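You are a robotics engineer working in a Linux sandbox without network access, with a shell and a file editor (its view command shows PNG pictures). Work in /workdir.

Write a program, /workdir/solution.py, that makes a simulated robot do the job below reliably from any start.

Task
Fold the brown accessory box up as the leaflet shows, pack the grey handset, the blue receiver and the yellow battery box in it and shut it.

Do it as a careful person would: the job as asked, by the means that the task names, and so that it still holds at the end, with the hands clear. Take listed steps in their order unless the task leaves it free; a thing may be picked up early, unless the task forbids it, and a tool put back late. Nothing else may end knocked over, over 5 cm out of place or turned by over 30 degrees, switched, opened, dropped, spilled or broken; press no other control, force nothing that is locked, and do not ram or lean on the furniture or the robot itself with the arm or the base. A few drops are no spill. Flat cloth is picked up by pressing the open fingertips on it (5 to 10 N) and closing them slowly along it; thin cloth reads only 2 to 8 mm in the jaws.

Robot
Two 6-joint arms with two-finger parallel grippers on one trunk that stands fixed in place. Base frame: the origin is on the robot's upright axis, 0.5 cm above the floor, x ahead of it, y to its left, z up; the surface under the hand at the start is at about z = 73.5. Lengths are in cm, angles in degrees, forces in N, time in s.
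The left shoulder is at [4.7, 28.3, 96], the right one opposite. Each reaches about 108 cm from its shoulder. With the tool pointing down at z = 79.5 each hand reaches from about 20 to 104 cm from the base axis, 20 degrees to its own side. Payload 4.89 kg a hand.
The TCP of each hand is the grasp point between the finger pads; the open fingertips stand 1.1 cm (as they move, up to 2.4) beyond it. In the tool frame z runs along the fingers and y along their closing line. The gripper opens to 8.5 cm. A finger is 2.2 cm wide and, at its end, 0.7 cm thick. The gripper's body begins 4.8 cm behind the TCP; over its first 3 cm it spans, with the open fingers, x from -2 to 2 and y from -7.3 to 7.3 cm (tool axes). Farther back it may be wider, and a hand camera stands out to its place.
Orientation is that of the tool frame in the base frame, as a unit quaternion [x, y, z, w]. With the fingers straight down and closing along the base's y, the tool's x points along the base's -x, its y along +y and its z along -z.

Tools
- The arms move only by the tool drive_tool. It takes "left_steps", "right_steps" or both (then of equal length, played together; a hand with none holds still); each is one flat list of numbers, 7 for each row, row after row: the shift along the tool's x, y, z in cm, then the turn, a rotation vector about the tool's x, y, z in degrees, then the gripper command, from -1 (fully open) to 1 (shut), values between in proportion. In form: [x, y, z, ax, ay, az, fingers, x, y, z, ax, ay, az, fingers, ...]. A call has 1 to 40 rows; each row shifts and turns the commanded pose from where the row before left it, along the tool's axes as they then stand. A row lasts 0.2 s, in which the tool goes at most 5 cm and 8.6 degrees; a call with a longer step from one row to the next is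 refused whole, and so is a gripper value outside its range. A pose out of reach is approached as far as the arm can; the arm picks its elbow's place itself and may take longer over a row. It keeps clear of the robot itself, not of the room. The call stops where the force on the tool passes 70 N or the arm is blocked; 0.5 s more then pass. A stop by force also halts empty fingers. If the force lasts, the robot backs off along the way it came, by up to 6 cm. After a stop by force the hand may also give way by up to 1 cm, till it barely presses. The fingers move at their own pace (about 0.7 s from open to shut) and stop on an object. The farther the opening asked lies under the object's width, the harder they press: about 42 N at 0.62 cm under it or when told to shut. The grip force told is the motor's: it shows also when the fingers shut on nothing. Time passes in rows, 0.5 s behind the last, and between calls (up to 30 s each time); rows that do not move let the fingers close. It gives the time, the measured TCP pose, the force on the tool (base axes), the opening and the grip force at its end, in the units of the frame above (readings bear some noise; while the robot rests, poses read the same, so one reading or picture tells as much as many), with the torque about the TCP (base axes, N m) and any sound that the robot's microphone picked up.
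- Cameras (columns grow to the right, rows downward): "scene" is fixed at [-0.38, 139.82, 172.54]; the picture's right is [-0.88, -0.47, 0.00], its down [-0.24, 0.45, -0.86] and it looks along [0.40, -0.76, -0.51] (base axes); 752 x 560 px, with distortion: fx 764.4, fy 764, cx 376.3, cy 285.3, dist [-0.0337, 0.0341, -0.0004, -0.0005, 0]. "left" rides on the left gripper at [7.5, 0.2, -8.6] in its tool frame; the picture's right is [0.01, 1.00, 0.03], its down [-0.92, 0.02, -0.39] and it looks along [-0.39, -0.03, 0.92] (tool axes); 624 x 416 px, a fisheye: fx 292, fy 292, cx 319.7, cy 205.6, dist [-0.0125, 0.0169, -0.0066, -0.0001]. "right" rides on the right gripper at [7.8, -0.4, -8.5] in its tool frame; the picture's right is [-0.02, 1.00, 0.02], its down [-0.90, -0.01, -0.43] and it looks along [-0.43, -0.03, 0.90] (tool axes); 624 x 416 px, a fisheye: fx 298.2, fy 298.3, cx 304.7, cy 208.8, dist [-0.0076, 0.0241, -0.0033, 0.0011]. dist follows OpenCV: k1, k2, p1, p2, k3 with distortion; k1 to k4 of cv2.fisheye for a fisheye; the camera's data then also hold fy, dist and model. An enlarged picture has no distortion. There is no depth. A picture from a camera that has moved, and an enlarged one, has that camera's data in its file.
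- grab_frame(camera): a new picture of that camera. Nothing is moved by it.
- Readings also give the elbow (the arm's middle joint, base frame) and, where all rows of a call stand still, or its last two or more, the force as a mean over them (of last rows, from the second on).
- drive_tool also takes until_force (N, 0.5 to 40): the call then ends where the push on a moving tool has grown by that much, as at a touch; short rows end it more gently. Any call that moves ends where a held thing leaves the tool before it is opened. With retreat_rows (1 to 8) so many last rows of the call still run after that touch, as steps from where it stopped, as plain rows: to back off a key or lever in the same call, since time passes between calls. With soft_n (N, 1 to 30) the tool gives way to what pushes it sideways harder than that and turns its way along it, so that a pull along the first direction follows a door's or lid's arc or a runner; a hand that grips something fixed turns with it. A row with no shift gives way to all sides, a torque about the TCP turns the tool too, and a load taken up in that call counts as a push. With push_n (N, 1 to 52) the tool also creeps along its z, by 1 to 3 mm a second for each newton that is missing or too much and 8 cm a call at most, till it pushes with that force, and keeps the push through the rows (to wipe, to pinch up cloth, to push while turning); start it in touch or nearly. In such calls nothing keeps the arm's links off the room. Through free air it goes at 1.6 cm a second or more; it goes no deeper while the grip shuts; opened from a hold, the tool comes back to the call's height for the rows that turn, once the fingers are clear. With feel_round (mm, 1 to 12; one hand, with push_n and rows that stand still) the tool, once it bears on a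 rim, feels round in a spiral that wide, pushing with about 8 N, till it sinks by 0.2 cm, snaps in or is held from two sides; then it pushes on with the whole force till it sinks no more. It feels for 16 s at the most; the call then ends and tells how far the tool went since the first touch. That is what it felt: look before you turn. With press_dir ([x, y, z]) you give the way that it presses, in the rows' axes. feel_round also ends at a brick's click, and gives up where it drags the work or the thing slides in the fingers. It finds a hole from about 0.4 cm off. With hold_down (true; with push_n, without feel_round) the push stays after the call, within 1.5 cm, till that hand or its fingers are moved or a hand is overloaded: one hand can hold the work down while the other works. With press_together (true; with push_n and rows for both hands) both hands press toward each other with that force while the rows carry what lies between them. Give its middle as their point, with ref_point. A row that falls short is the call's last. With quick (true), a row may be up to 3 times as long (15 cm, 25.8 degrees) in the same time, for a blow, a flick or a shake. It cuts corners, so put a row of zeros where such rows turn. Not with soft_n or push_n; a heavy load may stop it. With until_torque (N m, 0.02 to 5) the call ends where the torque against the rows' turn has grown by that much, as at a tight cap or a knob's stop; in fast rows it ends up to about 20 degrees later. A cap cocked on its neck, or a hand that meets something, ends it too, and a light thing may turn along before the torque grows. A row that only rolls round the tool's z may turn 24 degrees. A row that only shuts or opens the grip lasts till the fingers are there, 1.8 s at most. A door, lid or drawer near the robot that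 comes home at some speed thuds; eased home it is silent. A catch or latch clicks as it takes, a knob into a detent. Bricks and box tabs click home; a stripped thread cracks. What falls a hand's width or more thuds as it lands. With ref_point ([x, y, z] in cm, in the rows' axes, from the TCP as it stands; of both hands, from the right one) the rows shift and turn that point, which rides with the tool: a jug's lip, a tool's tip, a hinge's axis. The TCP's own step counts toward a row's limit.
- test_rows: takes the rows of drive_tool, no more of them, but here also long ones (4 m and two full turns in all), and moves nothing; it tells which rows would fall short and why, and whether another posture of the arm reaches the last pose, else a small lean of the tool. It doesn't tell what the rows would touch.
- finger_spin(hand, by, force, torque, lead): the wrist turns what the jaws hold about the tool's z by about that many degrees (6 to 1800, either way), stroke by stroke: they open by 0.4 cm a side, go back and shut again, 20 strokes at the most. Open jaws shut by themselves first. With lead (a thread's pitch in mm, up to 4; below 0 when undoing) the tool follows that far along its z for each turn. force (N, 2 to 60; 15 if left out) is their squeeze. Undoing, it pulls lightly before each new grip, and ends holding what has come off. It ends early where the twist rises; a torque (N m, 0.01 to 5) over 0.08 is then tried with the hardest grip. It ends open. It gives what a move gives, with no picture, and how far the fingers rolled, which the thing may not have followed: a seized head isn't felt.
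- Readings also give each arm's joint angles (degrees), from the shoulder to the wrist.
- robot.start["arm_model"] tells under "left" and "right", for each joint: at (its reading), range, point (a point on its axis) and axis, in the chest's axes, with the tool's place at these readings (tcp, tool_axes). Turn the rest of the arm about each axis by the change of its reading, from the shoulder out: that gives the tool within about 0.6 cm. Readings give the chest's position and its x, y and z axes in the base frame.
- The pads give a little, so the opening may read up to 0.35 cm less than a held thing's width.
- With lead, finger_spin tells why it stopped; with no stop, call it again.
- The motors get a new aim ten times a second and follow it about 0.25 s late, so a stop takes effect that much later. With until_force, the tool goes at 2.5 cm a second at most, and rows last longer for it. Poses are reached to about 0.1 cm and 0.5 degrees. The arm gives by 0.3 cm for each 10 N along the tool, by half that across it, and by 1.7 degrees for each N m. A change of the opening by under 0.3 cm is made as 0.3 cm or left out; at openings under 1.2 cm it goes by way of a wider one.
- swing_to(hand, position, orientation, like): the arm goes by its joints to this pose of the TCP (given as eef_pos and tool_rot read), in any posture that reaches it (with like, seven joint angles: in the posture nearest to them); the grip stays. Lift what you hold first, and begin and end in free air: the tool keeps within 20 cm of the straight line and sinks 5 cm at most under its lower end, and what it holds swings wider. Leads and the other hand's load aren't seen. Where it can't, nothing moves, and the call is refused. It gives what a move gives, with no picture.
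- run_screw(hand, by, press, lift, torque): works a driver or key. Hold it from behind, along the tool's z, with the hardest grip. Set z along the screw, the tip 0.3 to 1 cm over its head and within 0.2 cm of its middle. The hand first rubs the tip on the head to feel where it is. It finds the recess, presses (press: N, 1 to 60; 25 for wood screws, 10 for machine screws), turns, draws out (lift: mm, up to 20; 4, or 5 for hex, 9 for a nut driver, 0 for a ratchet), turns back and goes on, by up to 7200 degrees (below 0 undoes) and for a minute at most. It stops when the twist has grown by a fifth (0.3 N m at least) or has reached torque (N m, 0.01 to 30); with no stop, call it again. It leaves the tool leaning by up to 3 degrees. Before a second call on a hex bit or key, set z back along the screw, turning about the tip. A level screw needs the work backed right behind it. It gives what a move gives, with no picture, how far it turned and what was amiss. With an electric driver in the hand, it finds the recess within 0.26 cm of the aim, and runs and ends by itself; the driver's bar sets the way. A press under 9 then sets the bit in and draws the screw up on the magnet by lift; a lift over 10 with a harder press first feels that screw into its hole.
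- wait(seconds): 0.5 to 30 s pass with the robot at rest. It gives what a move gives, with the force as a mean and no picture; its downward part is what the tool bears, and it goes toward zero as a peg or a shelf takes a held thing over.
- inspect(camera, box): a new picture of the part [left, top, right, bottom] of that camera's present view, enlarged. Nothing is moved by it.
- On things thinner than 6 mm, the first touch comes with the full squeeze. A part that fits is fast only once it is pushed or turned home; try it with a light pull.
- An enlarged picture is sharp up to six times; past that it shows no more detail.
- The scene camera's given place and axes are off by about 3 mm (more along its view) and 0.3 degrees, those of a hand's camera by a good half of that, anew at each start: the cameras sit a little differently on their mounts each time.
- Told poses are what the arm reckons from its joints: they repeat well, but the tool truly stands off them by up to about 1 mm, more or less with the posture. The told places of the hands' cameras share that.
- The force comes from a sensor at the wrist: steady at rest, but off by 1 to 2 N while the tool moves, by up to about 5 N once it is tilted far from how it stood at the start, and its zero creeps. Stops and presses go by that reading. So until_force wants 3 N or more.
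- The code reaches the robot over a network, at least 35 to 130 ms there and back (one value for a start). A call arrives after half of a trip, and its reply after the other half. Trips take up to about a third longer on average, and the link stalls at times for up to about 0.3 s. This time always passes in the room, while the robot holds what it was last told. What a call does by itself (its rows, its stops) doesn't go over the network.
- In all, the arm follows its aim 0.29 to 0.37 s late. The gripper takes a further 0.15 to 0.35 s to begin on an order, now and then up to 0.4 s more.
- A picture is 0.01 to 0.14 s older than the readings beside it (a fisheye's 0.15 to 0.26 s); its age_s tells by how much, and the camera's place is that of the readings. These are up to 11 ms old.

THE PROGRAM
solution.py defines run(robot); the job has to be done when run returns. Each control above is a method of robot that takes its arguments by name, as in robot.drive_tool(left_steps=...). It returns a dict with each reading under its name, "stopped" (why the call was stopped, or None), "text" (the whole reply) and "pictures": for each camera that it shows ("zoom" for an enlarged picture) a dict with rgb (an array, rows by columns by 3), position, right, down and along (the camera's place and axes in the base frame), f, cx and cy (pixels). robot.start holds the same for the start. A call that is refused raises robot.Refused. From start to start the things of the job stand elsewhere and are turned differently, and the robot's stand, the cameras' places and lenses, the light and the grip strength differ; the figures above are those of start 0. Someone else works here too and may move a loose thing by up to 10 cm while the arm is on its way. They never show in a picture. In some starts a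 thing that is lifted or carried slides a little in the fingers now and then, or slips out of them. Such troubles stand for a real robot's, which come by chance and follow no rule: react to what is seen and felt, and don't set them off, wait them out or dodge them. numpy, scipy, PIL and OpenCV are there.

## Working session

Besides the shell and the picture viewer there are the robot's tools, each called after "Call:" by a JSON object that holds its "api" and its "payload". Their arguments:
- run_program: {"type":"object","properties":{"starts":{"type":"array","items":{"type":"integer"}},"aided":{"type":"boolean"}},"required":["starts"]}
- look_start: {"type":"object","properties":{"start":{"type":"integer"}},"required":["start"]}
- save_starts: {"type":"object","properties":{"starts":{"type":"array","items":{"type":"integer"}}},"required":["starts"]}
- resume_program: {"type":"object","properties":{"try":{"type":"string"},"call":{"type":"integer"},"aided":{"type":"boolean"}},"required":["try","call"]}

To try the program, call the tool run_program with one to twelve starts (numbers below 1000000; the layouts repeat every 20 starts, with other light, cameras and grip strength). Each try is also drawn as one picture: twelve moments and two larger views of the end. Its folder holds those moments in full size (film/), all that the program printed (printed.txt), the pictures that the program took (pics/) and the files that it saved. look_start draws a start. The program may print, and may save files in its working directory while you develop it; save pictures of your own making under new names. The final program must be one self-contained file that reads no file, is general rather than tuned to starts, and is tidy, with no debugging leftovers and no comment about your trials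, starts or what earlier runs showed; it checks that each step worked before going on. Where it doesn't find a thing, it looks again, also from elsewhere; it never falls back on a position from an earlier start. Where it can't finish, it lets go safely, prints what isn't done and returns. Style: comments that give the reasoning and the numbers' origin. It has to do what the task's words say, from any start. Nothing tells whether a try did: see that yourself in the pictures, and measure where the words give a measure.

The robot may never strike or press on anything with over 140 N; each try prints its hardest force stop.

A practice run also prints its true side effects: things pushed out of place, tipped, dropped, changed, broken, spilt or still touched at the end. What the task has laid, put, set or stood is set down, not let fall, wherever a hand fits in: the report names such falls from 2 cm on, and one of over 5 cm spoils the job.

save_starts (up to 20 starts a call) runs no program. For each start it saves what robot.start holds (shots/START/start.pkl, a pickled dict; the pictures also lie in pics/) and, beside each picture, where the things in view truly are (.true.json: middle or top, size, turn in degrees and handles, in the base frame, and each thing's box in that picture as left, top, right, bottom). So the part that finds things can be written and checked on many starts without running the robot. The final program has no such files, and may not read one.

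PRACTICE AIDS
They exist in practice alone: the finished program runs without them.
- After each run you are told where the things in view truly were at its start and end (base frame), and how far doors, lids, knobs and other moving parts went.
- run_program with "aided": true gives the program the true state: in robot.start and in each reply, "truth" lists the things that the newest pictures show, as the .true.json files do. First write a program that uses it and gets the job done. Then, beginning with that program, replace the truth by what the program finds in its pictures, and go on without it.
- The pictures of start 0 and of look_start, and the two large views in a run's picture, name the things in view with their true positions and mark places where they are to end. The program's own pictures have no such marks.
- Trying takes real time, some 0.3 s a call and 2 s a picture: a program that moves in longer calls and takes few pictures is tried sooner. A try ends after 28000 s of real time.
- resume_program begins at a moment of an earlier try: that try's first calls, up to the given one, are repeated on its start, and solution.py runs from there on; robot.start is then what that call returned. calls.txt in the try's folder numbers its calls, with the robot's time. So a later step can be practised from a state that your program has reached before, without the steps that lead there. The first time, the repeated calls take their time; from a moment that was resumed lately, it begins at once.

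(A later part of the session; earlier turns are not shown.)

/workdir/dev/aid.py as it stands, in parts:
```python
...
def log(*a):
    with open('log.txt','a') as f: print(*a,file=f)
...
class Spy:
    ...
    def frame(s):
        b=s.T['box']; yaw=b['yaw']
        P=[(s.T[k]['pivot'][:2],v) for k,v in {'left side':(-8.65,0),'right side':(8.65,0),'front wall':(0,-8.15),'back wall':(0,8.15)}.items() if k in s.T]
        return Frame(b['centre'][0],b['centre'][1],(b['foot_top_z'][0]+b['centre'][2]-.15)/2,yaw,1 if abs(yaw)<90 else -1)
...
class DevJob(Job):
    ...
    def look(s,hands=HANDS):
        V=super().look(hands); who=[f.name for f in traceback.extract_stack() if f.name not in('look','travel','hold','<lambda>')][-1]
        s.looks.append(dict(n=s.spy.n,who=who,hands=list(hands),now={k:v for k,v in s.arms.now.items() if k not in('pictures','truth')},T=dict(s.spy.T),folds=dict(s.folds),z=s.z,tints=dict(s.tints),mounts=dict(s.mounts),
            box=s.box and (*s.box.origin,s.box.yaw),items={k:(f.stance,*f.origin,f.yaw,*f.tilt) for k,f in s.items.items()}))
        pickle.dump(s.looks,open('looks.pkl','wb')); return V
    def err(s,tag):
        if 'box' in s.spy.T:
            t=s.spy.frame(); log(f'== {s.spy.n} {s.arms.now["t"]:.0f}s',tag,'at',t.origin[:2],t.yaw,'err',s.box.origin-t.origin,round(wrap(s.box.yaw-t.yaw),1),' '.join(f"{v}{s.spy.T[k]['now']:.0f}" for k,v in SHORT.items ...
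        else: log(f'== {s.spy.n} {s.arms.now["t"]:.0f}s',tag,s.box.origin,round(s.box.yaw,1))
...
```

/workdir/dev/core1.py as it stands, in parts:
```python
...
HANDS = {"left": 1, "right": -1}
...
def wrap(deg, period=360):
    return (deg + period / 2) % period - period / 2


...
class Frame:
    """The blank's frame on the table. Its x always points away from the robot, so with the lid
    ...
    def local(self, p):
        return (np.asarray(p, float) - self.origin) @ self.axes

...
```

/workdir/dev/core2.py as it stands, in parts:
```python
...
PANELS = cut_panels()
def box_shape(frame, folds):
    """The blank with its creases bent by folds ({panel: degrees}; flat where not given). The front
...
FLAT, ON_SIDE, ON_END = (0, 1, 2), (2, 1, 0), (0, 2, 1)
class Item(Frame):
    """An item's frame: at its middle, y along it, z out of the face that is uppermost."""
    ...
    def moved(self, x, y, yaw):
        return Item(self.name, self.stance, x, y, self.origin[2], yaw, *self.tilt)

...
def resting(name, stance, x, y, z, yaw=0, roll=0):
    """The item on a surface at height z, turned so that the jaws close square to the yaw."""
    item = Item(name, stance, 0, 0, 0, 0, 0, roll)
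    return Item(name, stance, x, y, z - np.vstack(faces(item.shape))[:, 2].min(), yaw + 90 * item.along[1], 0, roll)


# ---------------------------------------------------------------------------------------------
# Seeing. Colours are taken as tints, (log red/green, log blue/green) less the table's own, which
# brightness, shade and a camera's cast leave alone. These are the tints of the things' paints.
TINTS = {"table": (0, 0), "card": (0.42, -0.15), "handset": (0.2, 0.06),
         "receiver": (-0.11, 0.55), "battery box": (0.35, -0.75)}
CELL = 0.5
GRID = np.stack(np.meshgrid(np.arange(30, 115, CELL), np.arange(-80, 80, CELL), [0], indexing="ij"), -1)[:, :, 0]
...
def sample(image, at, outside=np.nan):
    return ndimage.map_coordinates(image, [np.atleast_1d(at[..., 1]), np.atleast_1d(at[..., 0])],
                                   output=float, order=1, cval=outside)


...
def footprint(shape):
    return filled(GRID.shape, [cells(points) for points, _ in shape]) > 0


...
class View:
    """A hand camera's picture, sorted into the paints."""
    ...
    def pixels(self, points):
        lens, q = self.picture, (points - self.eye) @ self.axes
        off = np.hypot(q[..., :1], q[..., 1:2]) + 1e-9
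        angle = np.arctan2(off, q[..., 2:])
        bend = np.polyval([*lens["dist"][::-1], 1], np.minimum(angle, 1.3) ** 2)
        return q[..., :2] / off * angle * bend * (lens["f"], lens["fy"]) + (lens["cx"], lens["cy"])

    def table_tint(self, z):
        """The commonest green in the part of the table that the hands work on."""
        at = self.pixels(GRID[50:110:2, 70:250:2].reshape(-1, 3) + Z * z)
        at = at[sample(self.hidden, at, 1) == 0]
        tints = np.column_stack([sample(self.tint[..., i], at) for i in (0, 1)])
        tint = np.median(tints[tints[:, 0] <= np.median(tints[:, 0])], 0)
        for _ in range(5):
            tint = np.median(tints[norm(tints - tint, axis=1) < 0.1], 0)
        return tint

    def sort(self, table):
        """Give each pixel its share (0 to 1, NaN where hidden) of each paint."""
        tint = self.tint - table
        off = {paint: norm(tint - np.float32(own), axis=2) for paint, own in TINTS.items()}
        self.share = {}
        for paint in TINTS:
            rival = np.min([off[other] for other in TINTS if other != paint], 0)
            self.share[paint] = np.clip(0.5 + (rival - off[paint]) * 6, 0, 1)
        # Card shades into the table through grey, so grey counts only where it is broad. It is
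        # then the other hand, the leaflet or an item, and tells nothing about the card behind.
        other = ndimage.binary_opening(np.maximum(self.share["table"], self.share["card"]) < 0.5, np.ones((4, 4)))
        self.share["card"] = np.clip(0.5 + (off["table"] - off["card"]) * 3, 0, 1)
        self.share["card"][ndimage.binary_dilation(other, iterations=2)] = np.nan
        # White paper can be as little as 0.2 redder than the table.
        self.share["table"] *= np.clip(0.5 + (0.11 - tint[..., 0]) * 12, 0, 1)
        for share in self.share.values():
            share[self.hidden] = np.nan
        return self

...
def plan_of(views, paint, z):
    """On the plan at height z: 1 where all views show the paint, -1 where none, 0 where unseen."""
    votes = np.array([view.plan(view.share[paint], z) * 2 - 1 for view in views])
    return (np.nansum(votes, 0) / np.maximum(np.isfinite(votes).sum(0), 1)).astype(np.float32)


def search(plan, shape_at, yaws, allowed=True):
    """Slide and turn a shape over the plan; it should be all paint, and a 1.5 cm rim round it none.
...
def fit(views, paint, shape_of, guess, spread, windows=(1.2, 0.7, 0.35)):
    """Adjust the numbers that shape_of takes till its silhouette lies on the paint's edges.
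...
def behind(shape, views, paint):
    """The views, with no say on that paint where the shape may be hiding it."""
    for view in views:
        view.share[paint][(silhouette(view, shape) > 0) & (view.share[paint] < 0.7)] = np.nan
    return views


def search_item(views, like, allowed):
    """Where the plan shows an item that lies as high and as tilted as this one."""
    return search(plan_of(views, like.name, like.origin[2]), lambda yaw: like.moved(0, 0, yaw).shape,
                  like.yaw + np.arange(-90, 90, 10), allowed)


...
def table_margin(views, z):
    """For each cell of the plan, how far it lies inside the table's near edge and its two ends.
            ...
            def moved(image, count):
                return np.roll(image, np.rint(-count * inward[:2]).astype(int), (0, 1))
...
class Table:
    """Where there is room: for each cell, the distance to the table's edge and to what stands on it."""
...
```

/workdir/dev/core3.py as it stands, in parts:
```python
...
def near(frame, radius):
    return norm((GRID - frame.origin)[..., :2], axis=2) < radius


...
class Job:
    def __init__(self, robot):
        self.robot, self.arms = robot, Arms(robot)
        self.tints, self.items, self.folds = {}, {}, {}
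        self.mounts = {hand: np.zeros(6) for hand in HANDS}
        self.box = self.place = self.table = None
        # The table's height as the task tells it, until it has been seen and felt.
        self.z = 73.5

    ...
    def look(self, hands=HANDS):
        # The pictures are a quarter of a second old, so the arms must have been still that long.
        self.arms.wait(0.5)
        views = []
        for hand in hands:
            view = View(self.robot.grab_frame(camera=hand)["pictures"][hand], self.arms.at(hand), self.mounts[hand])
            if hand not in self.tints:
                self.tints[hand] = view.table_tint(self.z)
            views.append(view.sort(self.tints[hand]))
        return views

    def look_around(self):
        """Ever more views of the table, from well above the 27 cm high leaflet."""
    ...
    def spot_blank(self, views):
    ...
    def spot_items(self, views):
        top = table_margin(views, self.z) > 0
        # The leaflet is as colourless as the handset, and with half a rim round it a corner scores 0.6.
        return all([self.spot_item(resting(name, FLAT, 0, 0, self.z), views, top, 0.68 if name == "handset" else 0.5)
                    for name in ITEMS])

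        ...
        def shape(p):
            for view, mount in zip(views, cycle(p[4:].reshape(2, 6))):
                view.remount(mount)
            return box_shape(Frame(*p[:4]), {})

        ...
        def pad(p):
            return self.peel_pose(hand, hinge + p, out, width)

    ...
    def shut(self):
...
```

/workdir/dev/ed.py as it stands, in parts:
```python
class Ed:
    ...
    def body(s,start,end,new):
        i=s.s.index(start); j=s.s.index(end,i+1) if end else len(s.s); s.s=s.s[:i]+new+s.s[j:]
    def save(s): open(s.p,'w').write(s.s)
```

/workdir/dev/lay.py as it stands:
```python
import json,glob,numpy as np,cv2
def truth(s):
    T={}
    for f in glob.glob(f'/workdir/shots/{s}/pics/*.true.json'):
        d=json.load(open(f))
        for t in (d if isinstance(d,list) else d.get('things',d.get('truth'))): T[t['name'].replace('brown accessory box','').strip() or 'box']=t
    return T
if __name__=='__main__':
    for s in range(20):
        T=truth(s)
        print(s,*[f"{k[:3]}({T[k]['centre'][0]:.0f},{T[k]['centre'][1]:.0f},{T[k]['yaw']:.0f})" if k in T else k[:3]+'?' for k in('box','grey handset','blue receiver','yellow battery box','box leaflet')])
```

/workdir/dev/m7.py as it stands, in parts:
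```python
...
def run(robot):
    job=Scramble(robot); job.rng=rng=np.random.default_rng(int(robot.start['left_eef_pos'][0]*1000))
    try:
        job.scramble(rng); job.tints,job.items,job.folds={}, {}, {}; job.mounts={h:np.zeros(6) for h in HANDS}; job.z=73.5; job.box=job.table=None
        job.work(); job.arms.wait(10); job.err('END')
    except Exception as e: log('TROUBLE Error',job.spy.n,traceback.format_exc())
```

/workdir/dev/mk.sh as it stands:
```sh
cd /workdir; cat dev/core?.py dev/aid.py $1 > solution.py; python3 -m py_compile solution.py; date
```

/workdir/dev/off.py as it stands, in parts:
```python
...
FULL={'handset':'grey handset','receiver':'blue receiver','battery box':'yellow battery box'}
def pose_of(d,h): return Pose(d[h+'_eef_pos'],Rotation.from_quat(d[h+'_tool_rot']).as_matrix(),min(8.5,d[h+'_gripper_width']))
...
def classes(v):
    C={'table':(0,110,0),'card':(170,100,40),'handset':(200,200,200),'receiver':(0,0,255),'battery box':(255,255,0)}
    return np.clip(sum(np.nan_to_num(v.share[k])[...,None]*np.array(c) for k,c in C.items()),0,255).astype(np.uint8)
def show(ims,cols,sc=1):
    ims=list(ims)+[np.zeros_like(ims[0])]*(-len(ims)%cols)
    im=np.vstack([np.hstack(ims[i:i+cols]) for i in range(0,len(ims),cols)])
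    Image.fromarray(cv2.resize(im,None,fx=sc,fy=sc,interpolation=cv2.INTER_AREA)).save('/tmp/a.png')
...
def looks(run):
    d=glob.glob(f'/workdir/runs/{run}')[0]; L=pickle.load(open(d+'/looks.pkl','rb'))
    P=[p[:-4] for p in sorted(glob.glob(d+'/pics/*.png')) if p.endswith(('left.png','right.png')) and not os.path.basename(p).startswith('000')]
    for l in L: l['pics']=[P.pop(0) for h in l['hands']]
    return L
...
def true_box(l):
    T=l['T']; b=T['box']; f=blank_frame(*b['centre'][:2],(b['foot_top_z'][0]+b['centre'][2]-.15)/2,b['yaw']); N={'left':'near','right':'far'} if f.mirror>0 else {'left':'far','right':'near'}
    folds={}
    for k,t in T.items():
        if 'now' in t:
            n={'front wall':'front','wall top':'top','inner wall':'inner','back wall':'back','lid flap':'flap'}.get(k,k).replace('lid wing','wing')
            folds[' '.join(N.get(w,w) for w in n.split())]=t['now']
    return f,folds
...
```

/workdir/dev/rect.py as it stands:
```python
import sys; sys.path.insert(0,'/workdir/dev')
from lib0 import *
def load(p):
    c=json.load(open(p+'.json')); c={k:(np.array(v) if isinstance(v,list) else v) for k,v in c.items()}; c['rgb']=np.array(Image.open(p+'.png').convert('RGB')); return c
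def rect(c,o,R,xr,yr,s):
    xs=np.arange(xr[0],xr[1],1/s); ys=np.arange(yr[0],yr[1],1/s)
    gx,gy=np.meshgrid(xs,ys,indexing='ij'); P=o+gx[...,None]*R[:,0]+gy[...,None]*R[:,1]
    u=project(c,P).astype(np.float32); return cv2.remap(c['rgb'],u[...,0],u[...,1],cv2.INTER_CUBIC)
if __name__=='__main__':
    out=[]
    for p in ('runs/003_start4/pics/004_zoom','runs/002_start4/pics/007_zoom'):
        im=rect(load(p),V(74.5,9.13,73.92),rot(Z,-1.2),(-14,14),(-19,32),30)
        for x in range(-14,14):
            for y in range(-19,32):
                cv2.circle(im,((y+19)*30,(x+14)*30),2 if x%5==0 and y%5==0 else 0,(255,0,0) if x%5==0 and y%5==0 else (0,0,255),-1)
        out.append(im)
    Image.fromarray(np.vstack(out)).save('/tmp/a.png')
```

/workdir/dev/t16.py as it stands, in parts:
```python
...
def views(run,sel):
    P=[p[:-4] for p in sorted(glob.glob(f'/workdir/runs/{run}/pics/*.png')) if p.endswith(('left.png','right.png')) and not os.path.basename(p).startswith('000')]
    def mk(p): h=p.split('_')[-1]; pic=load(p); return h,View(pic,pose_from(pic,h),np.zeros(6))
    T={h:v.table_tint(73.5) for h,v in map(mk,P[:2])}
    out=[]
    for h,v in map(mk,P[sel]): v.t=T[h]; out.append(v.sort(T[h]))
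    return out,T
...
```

View /tmp/a.png

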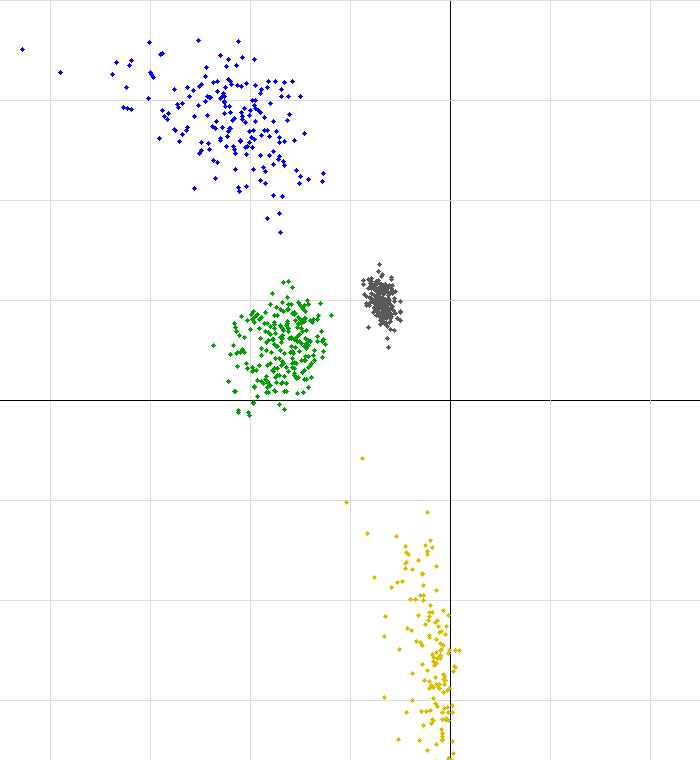

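```bash
cd /workdir && cp dev/core2.py dev/core2_v9.txt && cp dev/core3.py dev/core3_v9.txt && cat > dev/t19.py <<'E'
# accuracy of box / item fits on logged looks, and on the start shots
from off import *
import off
from multiprocessing import Pool
off.log=lambda *a:None
def pal(v,z): return v.palette(z) if hasattr(v,'palette') else v.table_tint(z)
def item_stat(V,name,t,walls,tag,key):
    like=Item(name,FLAT,*t['centre'],t['yaw'])
    *place,score=search_item(V,like,near(like,3)); V=behind(walls,V,name)
    p,m=fit(V,name,lambda p:like.moved(*p).shape,place,(1,1,8))
    return (tag+' '+name,key,score,m,norm(p[:2]-like.origin[:2]),abs(wrap(p[2]-like.yaw,180)))
def run(r):
    L=looks(os.path.basename(r)); out=[]
    raw=lambda l:[View(load(p),pose_of(l['now'],h),L[-1]['mounts'][h]) for p,h in zip(l['pics'],l['hands'])]
    P={h:pal(v,73.5) for h,v in zip(L[0]['hands'],raw(L[0]))}
    fresh={}
    for line in open(r+'/truth.jsonl'): d=json.loads(line); fresh[d['n']]={t['name'] for t in d['r'].get('truth') or []}
    for i,l in enumerate(L):
        if i%3 and l['who'] not in('pick','deliver') and i>1: continue
        V=[v.sort(P[h]) for h,v in zip(l['hands'],raw(l))]; key=f"{r[-7:]}:{l['n']}"
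        f,folds=true_box(l); walls=[s for s in box_shape(f,l['folds']) if s[0][:,2].max()>f.origin[2]+1]
        if 'brown accessory box' in fresh[l['n']] and len(V)==2 and not l['folds'].get('back') and not folds.get('back',0)>3:
            p,m=fit(V,'card',lambda p:box_shape(Frame(p[0],p[1],f.origin[2],p[2],f.mirror),{**l['folds'],**folds}),[*f.origin[:2],f.yaw],[1,1,3]); out.append(('box',key,1,m,norm(p[:2]-f.origin[:2]),abs(wrap(p[2]-f.yaw))))
        for name,n in FULL.items():
            t=l['T'].get(n)
            if n in fresh[l['n']] and t['tilt']<3:
                if len(V)==1 and norm((V[0].eye-t['centre'])[:2])<10: out.append(item_stat(V,name,t,walls,'close in' if norm(f.local(t['centre']))<8 else 'close out',key))
                elif l['who']=='look_around' or len(V)==2 and norm(f.local(t['centre']))<8 and not l['folds'].get('back'): out.append(item_stat(V,name,t,walls,'far in' if norm(f.local(t['centre']))<8 else 'far out',key))
    return out
def shot(s):
    T=truth(s); b=T['box']; z=b['foot_top_z'][0]; d=pickle.load(open(f'/workdir/shots/{s}/start.pkl','rb'))
    V=[View(d['pictures'][h],pose_of(d,h),np.zeros(6)) for h in HANDS]; V=[v.sort(pal(v,74)) for v in V]
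    p,m=fit(V,'card',lambda p:box_shape(Frame(p[0],p[1],z,p[2]),{}),[*b['centre'][:2],b['yaw']],[1,1,3])
    sc=search(plan_of(V,'card',z),lambda yaw:box_shape(Frame(0,0,0,yaw),{}),[b['yaw']])[3]
    out=[('shot box',s,sc,m,norm(p[:2]-b['centre'][:2]),abs(wrap(p[2]-b['yaw'])))]
    for name,n in FULL.items():
        if n in T and any((sample(v.hidden,v.pixels(Item(name,FLAT,*T[n]['centre'],T[n]['yaw']).outline),1)==0).all() for v in V): out.append(item_stat(V,name,T[n],[],'shot',s))
    return out
if __name__=='__main__':
    with Pool(2) as P: R=sum(P.map(run,sorted(glob.glob('/workdir/runs/036*')))+P.map(shot,list(range(40))+list(range(1000,1080))),[])
    for k in sorted({r[0] for r in R}):
        Q=[r for r in R if r[0]==k]; A=np.array([r[2:] for r in Q])
        print(f'{k:22s}',len(A),'score',np.percentile(A[:,0],[0,3,50]),'match',np.percentile(A[:,1],[0,3,50]),'err',np.percentile(A[:,2],[50,95,100]),'yaw',np.percentile(A[:,3],[95]),Q[A[:,0].argmin()][1],Q[A[:,1].argmin()][1])
E
time python3 dev/t19.py
```

```text
box                    103 score [1. 1. 1.] match [0.88 0.92 0.99] err [0.09 0.2  0.25] yaw [0.53] start11:4 start13:145
close in battery box   5 score [0.59 0.63 0.96] match [0.5  0.56 1.  ] err [0.26 0.52 0.58] yaw [0.94] start18:263 start18:263
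close in handset       16 score [0.61 0.61 0.85] match [0.85 0.85 1.  ] err [0.14 0.28 0.37] yaw [0.48] start15:185 start12:208
close in receiver      16 score [0.55 0.55 0.82] match [0.65 0.7  0.98] err [0.2  0.33 0.35] yaw [0.62] start19:201 start15:203
close out battery box  21 score [0.62 0.66 0.92] match [0.8  0.83 1.  ] err [0.19 0.39 0.55] yaw [1.32] start15:221 start15:221
close out handset      17 score [0.87 0.88 0.9 ] match [0.97 0.97 1.  ] err [0.1  0.24 0.26] yaw [0.57] _start5:24 _start5:24
close out receiver     18 score [0.5  0.68 0.88] match [0.96 0.96 1.  ] err [0.09 0.18 0.2 ] yaw [0.66] _start3:197 start12:213
far in battery box     8 score [0.75 0.75 0.81] match [0.64 0.66 0.83] err [0.12 0.22 0.23] yaw [2.76] start19:233 start19:233
far in handset         9 score [0.61 0.62 0.8 ] match [0.64 0.65 0.76] err [0.12 0.23 0.26] yaw [1.01] _start3:276 start18:277
far in receiver        9 score [0.63 0.63 0.77] match [0.66 0.67 0.8 ] err [0.15 0.27 0.31] yaw [0.74] start15:235 start18:247
far out battery box    27 score [0.45 0.71 0.88] match [0.15 0.53 0.9 ] err [0.09 0.36 0.43] yaw [2.34] start19:4 start19:4
far out handset        26 score [0.67 0.73 0.86] match [0.49 0.5  0.8 ] err [0.15 0.72 1.05] yaw [1.11] _start5:8 start11:8
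far out receiver       26 score [0.6  0.66 0.79] match [0.7  0.72 0.89] err [0.14 0.27 0.33] yaw [1.] _start8:8 _start5:4
shot battery box       111 score [0.27 0.73 0.86] match [0.17 0.37 0.84] err [0.22 0.9  2.2 ] yaw [10.72] 1047 1047
shot box               120 score [0.81 0.83 0.93] match [0.62 0.71 0.91] err [0.18 0.38 0.47] yaw [0.58] 23 1022
shot handset           108 score [0.59 0.7  0.83] match [0.37 0.45 0.78] err [0.23 0.5  1.15] yaw [2.93] 1019 1011
shot receiver          102 score [0.63 0.66 0.76] match [0.52 0.6  0.83] err [0.21 0.44 0.62] yaw [0.89] 1019 1045
real	0m45.615s
user	1m23.349s
sys	0m2.242s
```

```bash
cd /workdir && python3 - <<'E'
import sys; sys.path.insert(0,'dev'); from ed import Ed
e=Ed('core2.py')
e.rep('''# Seeing. Colours are taken as tints, (log red/green, log blue/green) less the table's own, which
# brightness, shade and a camera's cast leave alone. These are the tints of the things' paints.
TINTS = {"table": (0, 0), "card": (0.42, -0.15), "handset": (0.2, 0.06),
         "receiver": (-0.11, 0.55), "battery box": (0.35, -0.75)}
''','''# Seeing. Colours are taken as tints, (log red/green, log blue/green), which brightness and shade
# leave alone. A camera's cast shifts them all alike, so the paints' tints are given from the card's.
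# Glare bleaches the blue and the yellow; theirs are taken from the pale end.
TINTS = {"card": (0, 0), "table": (-0.42, 0.14), "handset": (-0.19, 0.23),
         "receiver": (-0.48, 0.62), "battery box": (-0.07, -0.44)}
''')
e.body('    def table_tint(self, z):','        self.share = {}','''    def palette(self, z):
        """The paints' tints in this camera, from the part of the table that the hands work on. The
        commonest green there is the table's, and the middle of all that is most like card is the card's."""
        at = self.pixels(GRID[50:110:2, 70:250:2].reshape(-1, 3) + Z * z)
        at = at[sample(self.hidden, at, 1) == 0]
        tints = np.column_stack([sample(self.tint[..., i], at) for i in (0, 1)])
        table = np.median(tints[tints[:, 0] <= np.median(tints[:, 0])], 0)
        for _ in range(5):
            table = np.median(tints[norm(tints - table, axis=1) < 0.1], 0)
        card = table - TINTS["table"]
        for _ in range(5):
            palette = {paint: table if paint == "table" else card + own for paint, own in TINTS.items()}
            like_card = np.argmin([norm(tints - own, axis=1) for own in palette.values()], 0) == 0
            if like_card.sum() > 100:
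                card = np.median(tints[like_card], 0)
        return palette

    def sort(self, palette):
        """Give each pixel its share (0 to 1, NaN where hidden) of each paint."""
        off = {paint: norm(self.tint - np.float32(own), axis=2) for paint, own in palette.items()}
''')
e.rep('np.clip(0.5 + (0.11 - tint[..., 0]) * 12, 0, 1)','np.clip(0.5 + (palette["table"][0] + 0.11 - self.tint[..., 0]) * 12, 0, 1)')
e.save()
e=Ed('core3.py')
e.rep('self.tints, self.items, self.folds = {}, {}, {}','self.palettes, self.items, self.folds = {}, {}, {}')
e.rep('''            if hand not in self.tints:
                self.tints[hand] = view.table_tint(self.z)
            views.append(view.sort(self.tints[hand]))''','''            if hand not in self.palettes:
                self.palettes[hand] = view.palette(self.z)
            views.append(view.sort(self.palettes[hand]))''')
e.save()
E
sed -i 's/tints=dict(s.tints)/tints=dict(s.palettes)/' dev/aid.py; sed -i 's/job.tints,/job.palettes,/' dev/m7.py; sed -i 's/table_tint(/palette(/' dev/off.py dev/t16.py; sed -n '/def palette/,/def plan(/p' dev/core2.py | tail -26; python3 dev/t19.py
```

```text
        for _ in range(5):
            palette = {paint: table if paint == "table" else card + own for paint, own in TINTS.items()}
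            like_card = np.argmin([norm(tints - own, axis=1) for own in palette.values()], 0) == 0
            if like_card.sum() > 100:
                card = np.median(tints[like_card], 0)
        return palette

    def sort(self, palette):
        """Give each pixel its share (0 to 1, NaN where hidden) of each paint."""
        off = {paint: norm(self.tint - np.float32(own), axis=2) for paint, own in palette.items()}
        self.share = {}
        for paint in TINTS:
            rival = np.min([off[other] for other in TINTS if other != paint], 0)
            self.share[paint] = np.clip(0.5 + (rival - off[paint]) * 6, 0, 1)
        # Card shades into the table through grey, so grey counts only where it is broad. It is
        # then the other hand, the leaflet or an item, and tells nothing about the card behind.
        other = ndimage.binary_opening(np.maximum(self.share["table"], self.share["card"]) < 0.5, np.ones((4, 4)))
        self.share["card"] = np.clip(0.5 + (off["table"] - off["card"]) * 3, 0, 1)
        self.share["card"][ndimage.binary_dilation(other, iterations=2)] = np.nan
        # White paper can be as little as 0.2 redder than the table.
        self.share["table"] *= np.clip(0.5 + (palette["table"][0] + 0.11 - self.tint[..., 0]) * 12, 0, 1)
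        for share in self.share.values():
            share[self.hidden] = np.nan
        return self

    def plan(self, image, z):
box                    103 score [1. 1. 1.] match [0.9  0.92 0.99] err [0.09 0.21 0.28] yaw [0.53] start11:4 start13:145
close in battery box   5 score [0.67 0.7  0.97] match [0.8  0.82 1.  ] err [0.25 0.38 0.4 ] yaw [0.69] start18:263 start18:263
close in handset       16 score [0.61 0.61 0.88] match [0.97 0.98 1.  ] err [0.12 0.27 0.35] yaw [0.45] _start3:226 start12:208
close in receiver      16 score [0.54 0.55 0.83] match [0.65 0.7  0.98] err [0.21 0.29 0.3 ] yaw [0.7] start19:201 start15:203
close out battery box  21 score [0.7  0.71 0.94] match [0.85 0.88 1.  ] err [0.19 0.29 0.46] yaw [1.42] start15:221 _start3:262
close out handset      17 score [0.87 0.87 0.89] match [0.97 0.97 1.  ] err [0.09 0.23 0.24] yaw [0.57] start12:195 start12:195
close out receiver     18 score [0.5  0.68 0.89] match [0.96 0.96 1.  ] err [0.08 0.17 0.2 ] yaw [0.64] _start3:197 start12:213
far in battery box     8 score [0.8  0.81 0.87] match [0.67 0.69 0.82] err [0.16 0.25 0.3 ] yaw [3.33] _start3:276 start18:277
far in handset         9 score [0.61 0.62 0.8 ] match [0.58 0.61 0.74] err [0.16 0.27 0.28] yaw [1.94] _start3:276 _start9:263
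far in receiver        9 score [0.64 0.64 0.78] match [0.67 0.68 0.79] err [0.17 0.28 0.31] yaw [1.] start19:233 _start2:262
far out battery box    27 score [0.49 0.77 0.91] match [0.25 0.59 0.93] err [0.1  0.37 0.5 ] yaw [3.16] start19:4 start19:4
far out handset        26 score [0.69 0.77 0.88] match [0.43 0.51 0.87] err [0.13 0.62 1.17] yaw [1.71] _start5:8 start11:8
far out receiver       26 score [0.65 0.66 0.8 ] match [0.73 0.78 0.91] err [0.14 0.26 0.28] yaw [1.02] _start8:8 _start5:8
shot battery box       111 score [0.7  0.77 0.87] match [0.41 0.55 0.92] err [0.24 0.61 1.24] yaw [5.49] 1053 1033
shot box               120 score [0.81 0.84 0.93] match [0.66 0.71 0.92] err [0.18 0.37 0.54] yaw [0.53] 1033 2
shot handset           108 score [0.69 0.75 0.84] match [0.41 0.49 0.78] err [0.2  0.49 1.09] yaw [2.22] 1022 1011
shot receiver          102 score [0.64 0.66 0.75] match [0.48 0.57 0.86] err [0.21 0.42 0.57] yaw [0.89] 20 1045
```

```bash
cd /workdir && cat > dev/t20.py <<'E'
# offline survey on the first four pictures of whole runs
from t16 import *
import off
from multiprocessing import Pool
off.log=lambda *a:None
def one(r):
    r=os.path.basename(r); s=int(r.split('start')[1]); T=truth(s%20); V,_=views(r,slice(0,4))
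    j=Job.__new__(Job); j.z=73.5; j.items={}; j.folds={}; ok=j.spot_blank(V),j.spot_items(V); top=table_margin(V,j.z)>0; txt=f"{r} {ok[0]:d}{ok[1]:d}"
    for name,n in FULL.items():
        like=resting(name,FLAT,0,0,j.z); true=near(Frame(*T[n]['centre'],0),7)
        txt+=f" | {name[:4]} {search_item(V,like,true)[3]:.2f} false {search_item(V,like,top&~true)[3]:.2f} err {norm(j.items[name].origin[:2]-T[n]['centre'][:2]) if name in j.items else -1:.1f}"
    t=Table(V,j.z,box_shape(j.box,{})+[i.shape[0] for i in j.items.values()])
    im=np.zeros((*GRID.shape[:2],3),np.uint8); im[t.margins>0]=(0,120,0); im[t.clearances==0]=(255,0,0); im[footprint(box_shape(j.box,{}))]=(170,100,40)
    for i in j.items.values(): im[footprint(i.shape)]=255
    return txt,cv2.resize(np.pad(im[::-1,::-1],((2,2),(2,2),(0,0)),constant_values=255),None,fx=.66,fy=.66)
with Pool(2) as P: R=P.map(one,sorted(sum([glob.glob('/workdir/runs/'+p) for p in sys.argv[1:]],[])))
print('\n'.join(r[0] for r in R)); show([r[1] for r in R],6)
E
rm -f /tmp/a.png; python3 dev/t20.py '036*' '039*' '043*'
```

```text
036_start11 11 | hand 0.86 false 0.57 err 1.0 | rece 0.67 false 0.27 err 0.7 | batt 0.80 false 0.29 err 0.2
036_start12 11 | hand 0.87 false 0.56 err 0.1 | rece 0.77 false 0.26 err 0.1 | batt 0.94 false 0.30 err 0.2
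036_start13 11 | hand 0.86 false 0.59 err 0.2 | rece 0.77 false 0.15 err 0.1 | batt 0.88 false 0.02 err 0.4
036_start14 11 | hand 0.90 false 0.54 err 0.1 | rece 0.75 false 0.29 err 0.1 | batt 0.93 false 0.29 err 0.2
036_start15 11 | hand 0.88 false 0.58 err 0.2 | rece 0.83 false 0.26 err 0.3 | batt 0.89 false 0.26 err 0.4
036_start18 11 | hand 0.86 false 0.59 err 0.6 | rece 0.78 false 0.29 err 0.4 | batt 0.92 false 0.28 err 0.2
036_start19 11 | hand 0.83 false 0.60 err 0.1 | rece 0.73 false 0.29 err 0.2 | batt 0.85 false 0.30 err 0.2
036_start2 11 | hand 0.81 false 0.59 err 0.4 | rece 0.79 false 0.30 err 0.1 | batt 0.84 false 0.35 err 0.2
036_start3 11 | hand 0.86 false 0.61 err 0.3 | rece 0.77 false 0.14 err 0.4 | batt 0.83 false 0.17 err 0.4
036_start5 11 | hand 0.84 false 0.54 err 0.4 | rece 0.77 false 0.28 err 0.3 | batt 0.84 false 0.29 err 0.2
036_start8 11 | hand 0.81 false 0.58 err 0.4 | rece 0.84 false 0.27 err 0.5 | batt 0.93 false 0.08 err 0.5
036_start9 11 | hand 0.84 false 0.59 err 0.2 | rece 0.77 false 0.23 err 0.1 | batt 0.88 false 0.31 err 0.2
039_start30 11 | hand 0.91 false 0.53 err 0.2 | rece 0.78 false 0.28 err 0.1 | batt 0.90 false 0.30 err 0.3
039_start40 11 | hand 0.80 false 0.55 err 0.6 | rece 0.72 false 0.19 err 0.4 | batt 0.90 false 0.19 err 0.2
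039_start41 11 | hand 0.82 false 0.58 err 0.2 | rece 0.76 false 0.33 err 0.3 | batt 0.91 false 0.37 err 0.1
039_start42 11 | hand 0.85 false 0.66 err 0.3 | rece 0.86 false 0.27 err 0.3 | batt 0.88 false 0.28 err 0.3
039_start43 11 | hand 0.86 false 0.58 err 0.1 | rece 0.76 false 0.28 err 0.0 | batt 0.87 false 0.34 err 0.3
039_start44 11 | hand 0.88 false 0.51 err 0.1 | rece 0.83 false 0.33 err 0.1 | batt 0.88 false 0.35 err 0.2
039_start45 11 | hand 0.89 false 0.54 err 0.2 | rece 0.77 false 0.28 err 0.3 | batt 0.85 false 0.30 err 0.3
039_start46 11 | hand 0.87 false 0.57 err 0.1 | rece 0.83 false 0.23 err 0.0 | batt 0.77 false 0.28 err 0.3
039_start47 11 | hand 0.83 false 0.56 err 0.3 | rece 0.79 false 0.20 err 0.4 | batt 0.93 false 0.00 err 0.3
039_start48 11 | hand 0.83 false 0.50 err 0.1 | rece 0.82 false 0.23 err 0.2 | batt 0.93 false 0.05 err 0.2
039_start49 11 | hand 0.86 false 0.60 err 0.3 | rece 0.82 false 0.27 err 0.3 | batt 0.95 false 0.28 err 0.3
039_start50 11 | hand 0.82 false 0.53 err 0.2 | rece 0.71 false 0.24 err 0.2 | batt 0.92 false 0.26 err 0.1
043_start51 11 | hand 0.87 false 0.59 err 0.4 | rece 0.72 false 0.27 err 0.2 | batt 0.89 false 0.31 err 0.5
043_start52 11 | hand 0.83 false 0.54 err 0.1 | rece 0.74 false 0.29 err 0.3 | batt 0.93 false 0.30 err 0.2
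043_start53 11 | hand 0.85 false 0.55 err 0.4 | rece 0.75 false 0.18 err 0.4 | batt 0.90 false 0.28 err 0.3
043_start54 11 | hand 0.81 false 0.53 err 0.2 | rece 0.73 false 0.26 err 0.3 | batt 0.91 false 0.28 err 0.4
043_start55 11 | hand 0.85 false 0.52 err 0.1 | rece 0.85 false 0.30 err 0.1 | batt 0.87 false 0.33 err 0.2
043_start56 11 | hand 0.81 false 0.85 err 7.1 | rece 0.76 false 0.78 err 7.1 | batt 0.77 false 0.85 err 7.3
043_start57 11 | hand 0.21 false 0.90 err 31.6 | rece 0.00 false 0.83 err 31.4 | batt 0.00 false 0.88 err 31.5
043_start58 11 | hand 0.88 false 0.57 err 0.2 | rece 0.81 false 0.31 err 0.2 | batt 0.86 false 0.29 err 0.1
043_start59 11 | hand 0.80 false 0.63 err 0.4 | rece 0.71 false 0.22 err 0.0 | batt 0.90 false 0.23 err 0.2
043_start60 11 | hand 0.84 false 0.56 err 0.1 | rece 0.74 false 0.27 err 0.2 | batt 0.92 false 0.30 err 0.0
043_start61 11 | hand 0.85 false 0.53 err 0.2 | rece 0.79 false 0.32 err 0.1 | batt 0.89 false 0.36 err 0.4
043_start62 11 | hand 0.86 false 0.56 err 0.2 | rece 0.83 false 0.23 err 0.2 | batt 0.87 false 0.15 err 0.2
```

View /tmp/a.png

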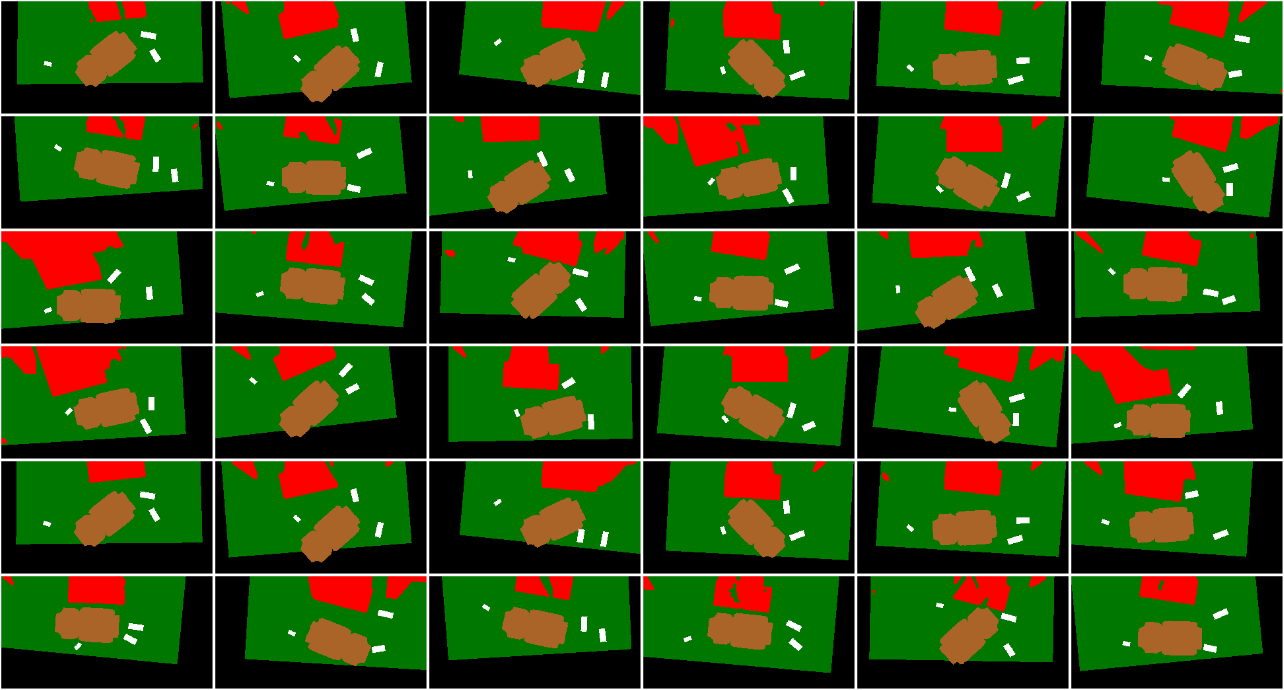

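```bash
cd /workdir && cat > dev/t21.py <<'E'
from off import *
ims=[]
for r,n in(('036_start3',197),('036_start19',201),('036_start3',226)):
    L=looks(r); l=[l for l in L if l['n']==n][0]
    raw=lambda l:[View(load(p),pose_of(l['now'],h),L[-1]['mounts'][h]) for p,h in zip(l['pics'],l['hands'])]
    P={h:v.palette(73.5) for h,v in zip(L[0]['hands'],raw(L[0]))}; v=raw(l)[0].sort(P[l['hands'][0]]); print(l['who']); ims+=[v.picture['rgb'],classes(v)]
show(ims[::2]+ims[1::2],3,.6)
E
rm -f /tmp/a.png; python3 dev/t21.py; ls runs/043_start59/film; tail -75 runs/043_start59/calls.txt | awk '{printf "%s:%s:%s ", $1,$2,substr($4,1,1)}'
```

```text
pick
move_item
move_item
00_0s.png
01_27s.png
02_50s.png
03_84s.png
04_108s.png
05_139s.png
06_178s.png
07_222s.png
08_277s.png
09_364s.png
10_456s.png
11_548s.png
272:426.7:g 273:432.5:d 274:433.6:w 275:433.6:g 276:433.7:g 277:435.1:d 278:436.6:d 279:438.1:d 280:441.0:d 281:442.7:d 282:444.0:d 283:445.3:d 284:448.5:d 285:450.7:d 286:451.8:d 287:455.5:d 288:460.1:w 289:462.4:d 290:468.9:d 291:470.4:d 292:471.4:w 293:471.5:g 294:471.6:g 295:479.8:d 296:480.8:w 297:480.9:g 298:482.5:d 299:483.8:d 300:485.6:d 301:486.7:d 302:487.8:d 303:489.1:d 304:490.1:d 305:491.1:d 306:491.9:d 307:492.9:d 308:494.4:d 309:496.7:d 310:500.2:d 311:501.7:d 312:502.7:w 313:502.8:g 314:502.9:g 315:506.7:d 316:507.8:w 317:507.8:g 318:509.4:d 319:510.7:d 320:512.4:d 321:513.6:d 322:514.7:d 323:516.0:d 324:516.9:d 325:517.8:d 326:518.7:d 327:519.6:d 328:520.5:d 329:521.4:d 330:522.3:d 331:523.2:d 332:524.1:d 333:525.0:d 334:525.9:d 335:526.8:d 336:527.8:d 337:533.4:w 338:536.1:d 339:540.5:d 340:541.6:d 341:542.6:w 342:542.7:g 343:542.8:g 344:544.0:d 345:544.9:d 346:548.4:d 
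```

View /tmp/a.png

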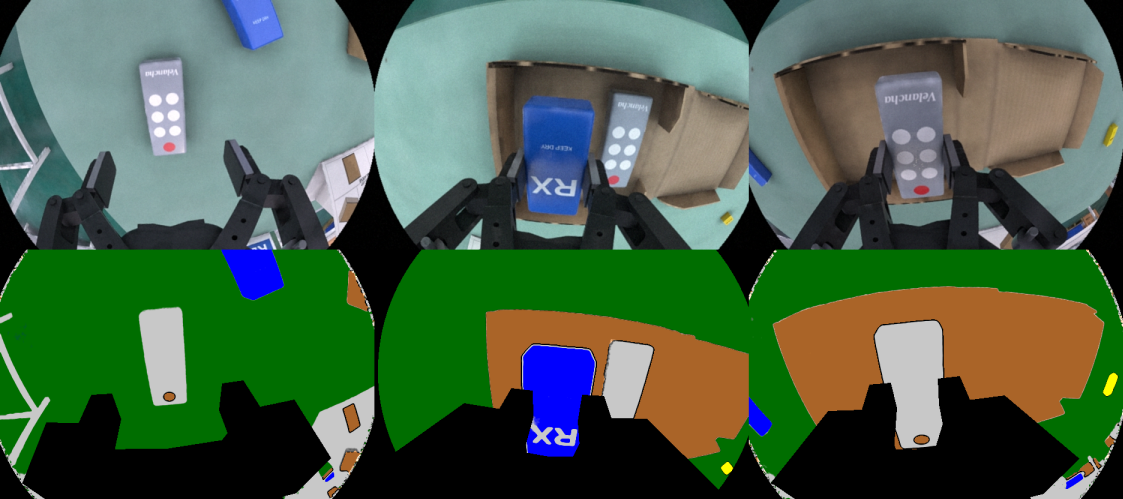

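```bash
cd /workdir && for d in runs/039*; do python3 - $d <<'E'
import sys,re,numpy as np
L=[l for l in open(sys.argv[1]+'/log.txt') if re.match(r'\d+ tuck ',l)]
h=re.search(r'([lr])F',L[1]).group(1); F=np.array([[float(x) for x in re.search(h+r'F\[(.*?)\]',l).group(1).split()] for l in L if h+'F[' in l]); print(sys.argv[1][-7:],np.linalg.norm(F-F[0],axis=1).round().astype(int))
E
done
cat > dev/m8.py <<'E'
def run(robot):
    job=DevJob(robot); spy=job.spy; job.z=74.8
    for h in HANDS: spy.grab_frame(camera=h)
    spy.grab_frame(camera='scene'); job.box=spy.frame(); job.z=job.box.origin[2]
    job.folds={**{k:90 for k in PANELS if k not in('back','lid','top','inner')},'flap':45}
    try:
        next(job.look_around()); job.shut(); job.err('END')
    except Exception as e: log('TROUBLE Error',job.spy.n,traceback.format_exc())
E
sh dev/mk.sh dev/m8.py
```

```text
start30 [ 0  1  4  3  2  2  3  6  8  7  7  5  5  8 10  3  2  4]
start40 [0 1 3 2 3 2 1 5 5 4 5 3 4 6 9 3 3 2]
start41 [ 0  1  2  2  2  3  2  4  5  5  3  4  6  8 10  3  4  3]
start42 [ 0  1  2  3  3  2  3  4  5  6  4  5  5  8 12  3  4  2]
start43 [ 0  1  2  2  1  3  3  5  6  6  7  5  5  6 10  2  3  4]
start44 [0 1 4 2 3 1 2 3 4 6 4 3 6 6 9 2 2 3]
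start45 [ 0  2  4  4  3  3  4  5  6  6  6  5  5  8 10  4  3  1]
start46 [ 0  1  4  3  3  1  2  4  5  6  5  5  6  8 10  2  2  1]
start47 [ 0  1  4  2  2 13 20 28 14  7  5  5  5  4  7  2  2  2]
start48 [ 0  1  6  4  5  2  5  7  8  7  7  6  5  9 11  3  2  1]
start49 [ 0  1  3  2  3  3  4  3  4  5  4  4  7  9 11  3  3  2]
start50 [ 0  1  3  3  2  3  4  5  5  6  5  3  5  9 10  2  2  2]
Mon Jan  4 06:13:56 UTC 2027
```

Call:
{"api": "resume_program", "payload": {"try": "043_start59", "call": 272, "aided": true}}

```text
start 59: the program ran to its end; ended at 526 s after 67 calls; force stops 0; side effects: none; picture: runs/048_start59/film.png
truly, at the start (base frame, cm): brown accessory box middle [74.8, -6.9, 74.9], turned -12.0 degrees; grey handset middle [78.3, -37.4, 75.7], turned -93.0 degrees; brown accessory box inside top [74.8, -6.7, 75.1], turned -12.0 degrees; blue receiver middle [70.1, -51.6, 76.0], turned -82.0 degrees; yellow battery box middle [91.0, 36.7, 75.6], turned -33.0 degrees; brown accessory box left lid wing middle [69.4, 14.9, 74.9], turned to 0.0 degrees (shut 90.0, open 0.0); brown accessory box lid flap middle [80.8, 21.7, 74.9], turned to 0.0 degrees (shut 90.0, open 0.0); brown accessory box lid middle [78.9, 12.6, 74.9], turned to 0.0 degrees (shut 90.0, open 0.0); brown accessory box left back ear middle [66.4, 5.3, 74.9], turned to 0.0 degrees (shut 90.0, open 0.0); brown accessory box back wall middle [76.9, 3.2, 74.9], turned to -0.0 degrees (shut 90.0, open 0.0); brown accessory box right lid wing middle [88.5, 10.9, 74.9], turned to 0.0 degrees (shut 90.0, open 0.0); brown accessory box left side middle [64.3, -4.7, 74.9], turned to 0.0 degrees (shut 90.0, open 0.0); brown accessory box right back ear middle [87.3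, 0.9, 74.9], turned to 0.0 degrees (shut 90.0, open 0.0); brown accessory box left front ear middle [62.2, -14.8, 74.9], turned to -0.0 degrees (shut 90.0, open 0.0); brown accessory box inner wall middle [71.7, -21.5, 74.9], turned to 0.0 degrees (shut 90.0, open 0.0); brown accessory box wall top middle [72.2, -19.2, 74.9], turned to 0.0 degrees (shut 90.0, open 0.0)
truly, at the end (base frame, cm): brown accessory box inside top [71.5, -6.4, 75.1], turned -1.0 degrees; brown accessory box wall top middle [71.4, -14.4, 79.0], turned to 87.3 degrees (shut 90.0, open 0.0); brown accessory box lid flap middle [71.4, -13.6, 77.8], turned to 87.3 degrees (shut 90.0, open 0.0); brown accessory box lid middle [71.5, -5.8, 79.2], turned to 91.6 degrees (shut 90.0, open 0.0); brown accessory box inner wall middle [71.4, -14.0, 77.0], turned to 91.7 degrees (shut 90.0, open 0.0); brown accessory box front wall middle [71.4, -14.8, 77.0], turned to 89.2 degrees (shut 90.0, open 0.0); brown accessory box left lid wing middle [63.2, -6.1, 77.7], turned to 88.9 degrees (shut 90.0, open 0.0); brown accessory box left side middle [62.8, -6.5, 77.0], turned to 89.0 degrees (shut 90.0, open 0.0); brown accessory box right side middle [80.2, -6.7, 77.0], turned to 88.8 degrees (shut 90.0, open 0.0); brown accessory box back wall middle [71.6, 1.7, 77.0], turned to 86.7 degrees (shut 90.0, open 0.0); box leaflet middle [109.2, -7.0, 88.0], turned -99.0 degrees
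truly, parts that move: brown accessory box left lid wing turns from 90 (shut) to 0 (open) degrees: 0 at the start, 0 to 153.2 on the way, 88.9 at the end; brown accessory box lid flap turns from 90 (shut) to 0 (open) degrees: 0 at the start, 0 to 106.2 on the way, 87.3 at the end; brown accessory box lid turns from 90 (shut) to 0 (open) degrees: 0 at the start, -0.1 to 91.6 on the way, 91.6 at the end; brown accessory box left back ear turns from 90 (shut) to 0 (open) degrees: 0 at the start, -60.8 to 148.1 on the way, 89.2 at the end; brown accessory box back wall turns from 90 (shut) to 0 (open) degrees: -0 at the start, -0.1 to 90.6 on the way, 86.7 at the end; brown accessory box right lid wing turns from 90 (shut) to 0 (open) degrees: 0 at the start, 0 to 151.2 on the way, 87.8 at the end; brown accessory box left side turns from 90 (shut) to 0 (open) degrees: 0 at the start, 0 to 155.3 on the way, 89 at the end; brown accessory box right back ear turns from 90 (shut) to 0 (open) degrees: 0 at the start, -68.9 to 151.2 on the way, 89.2 at the end
```

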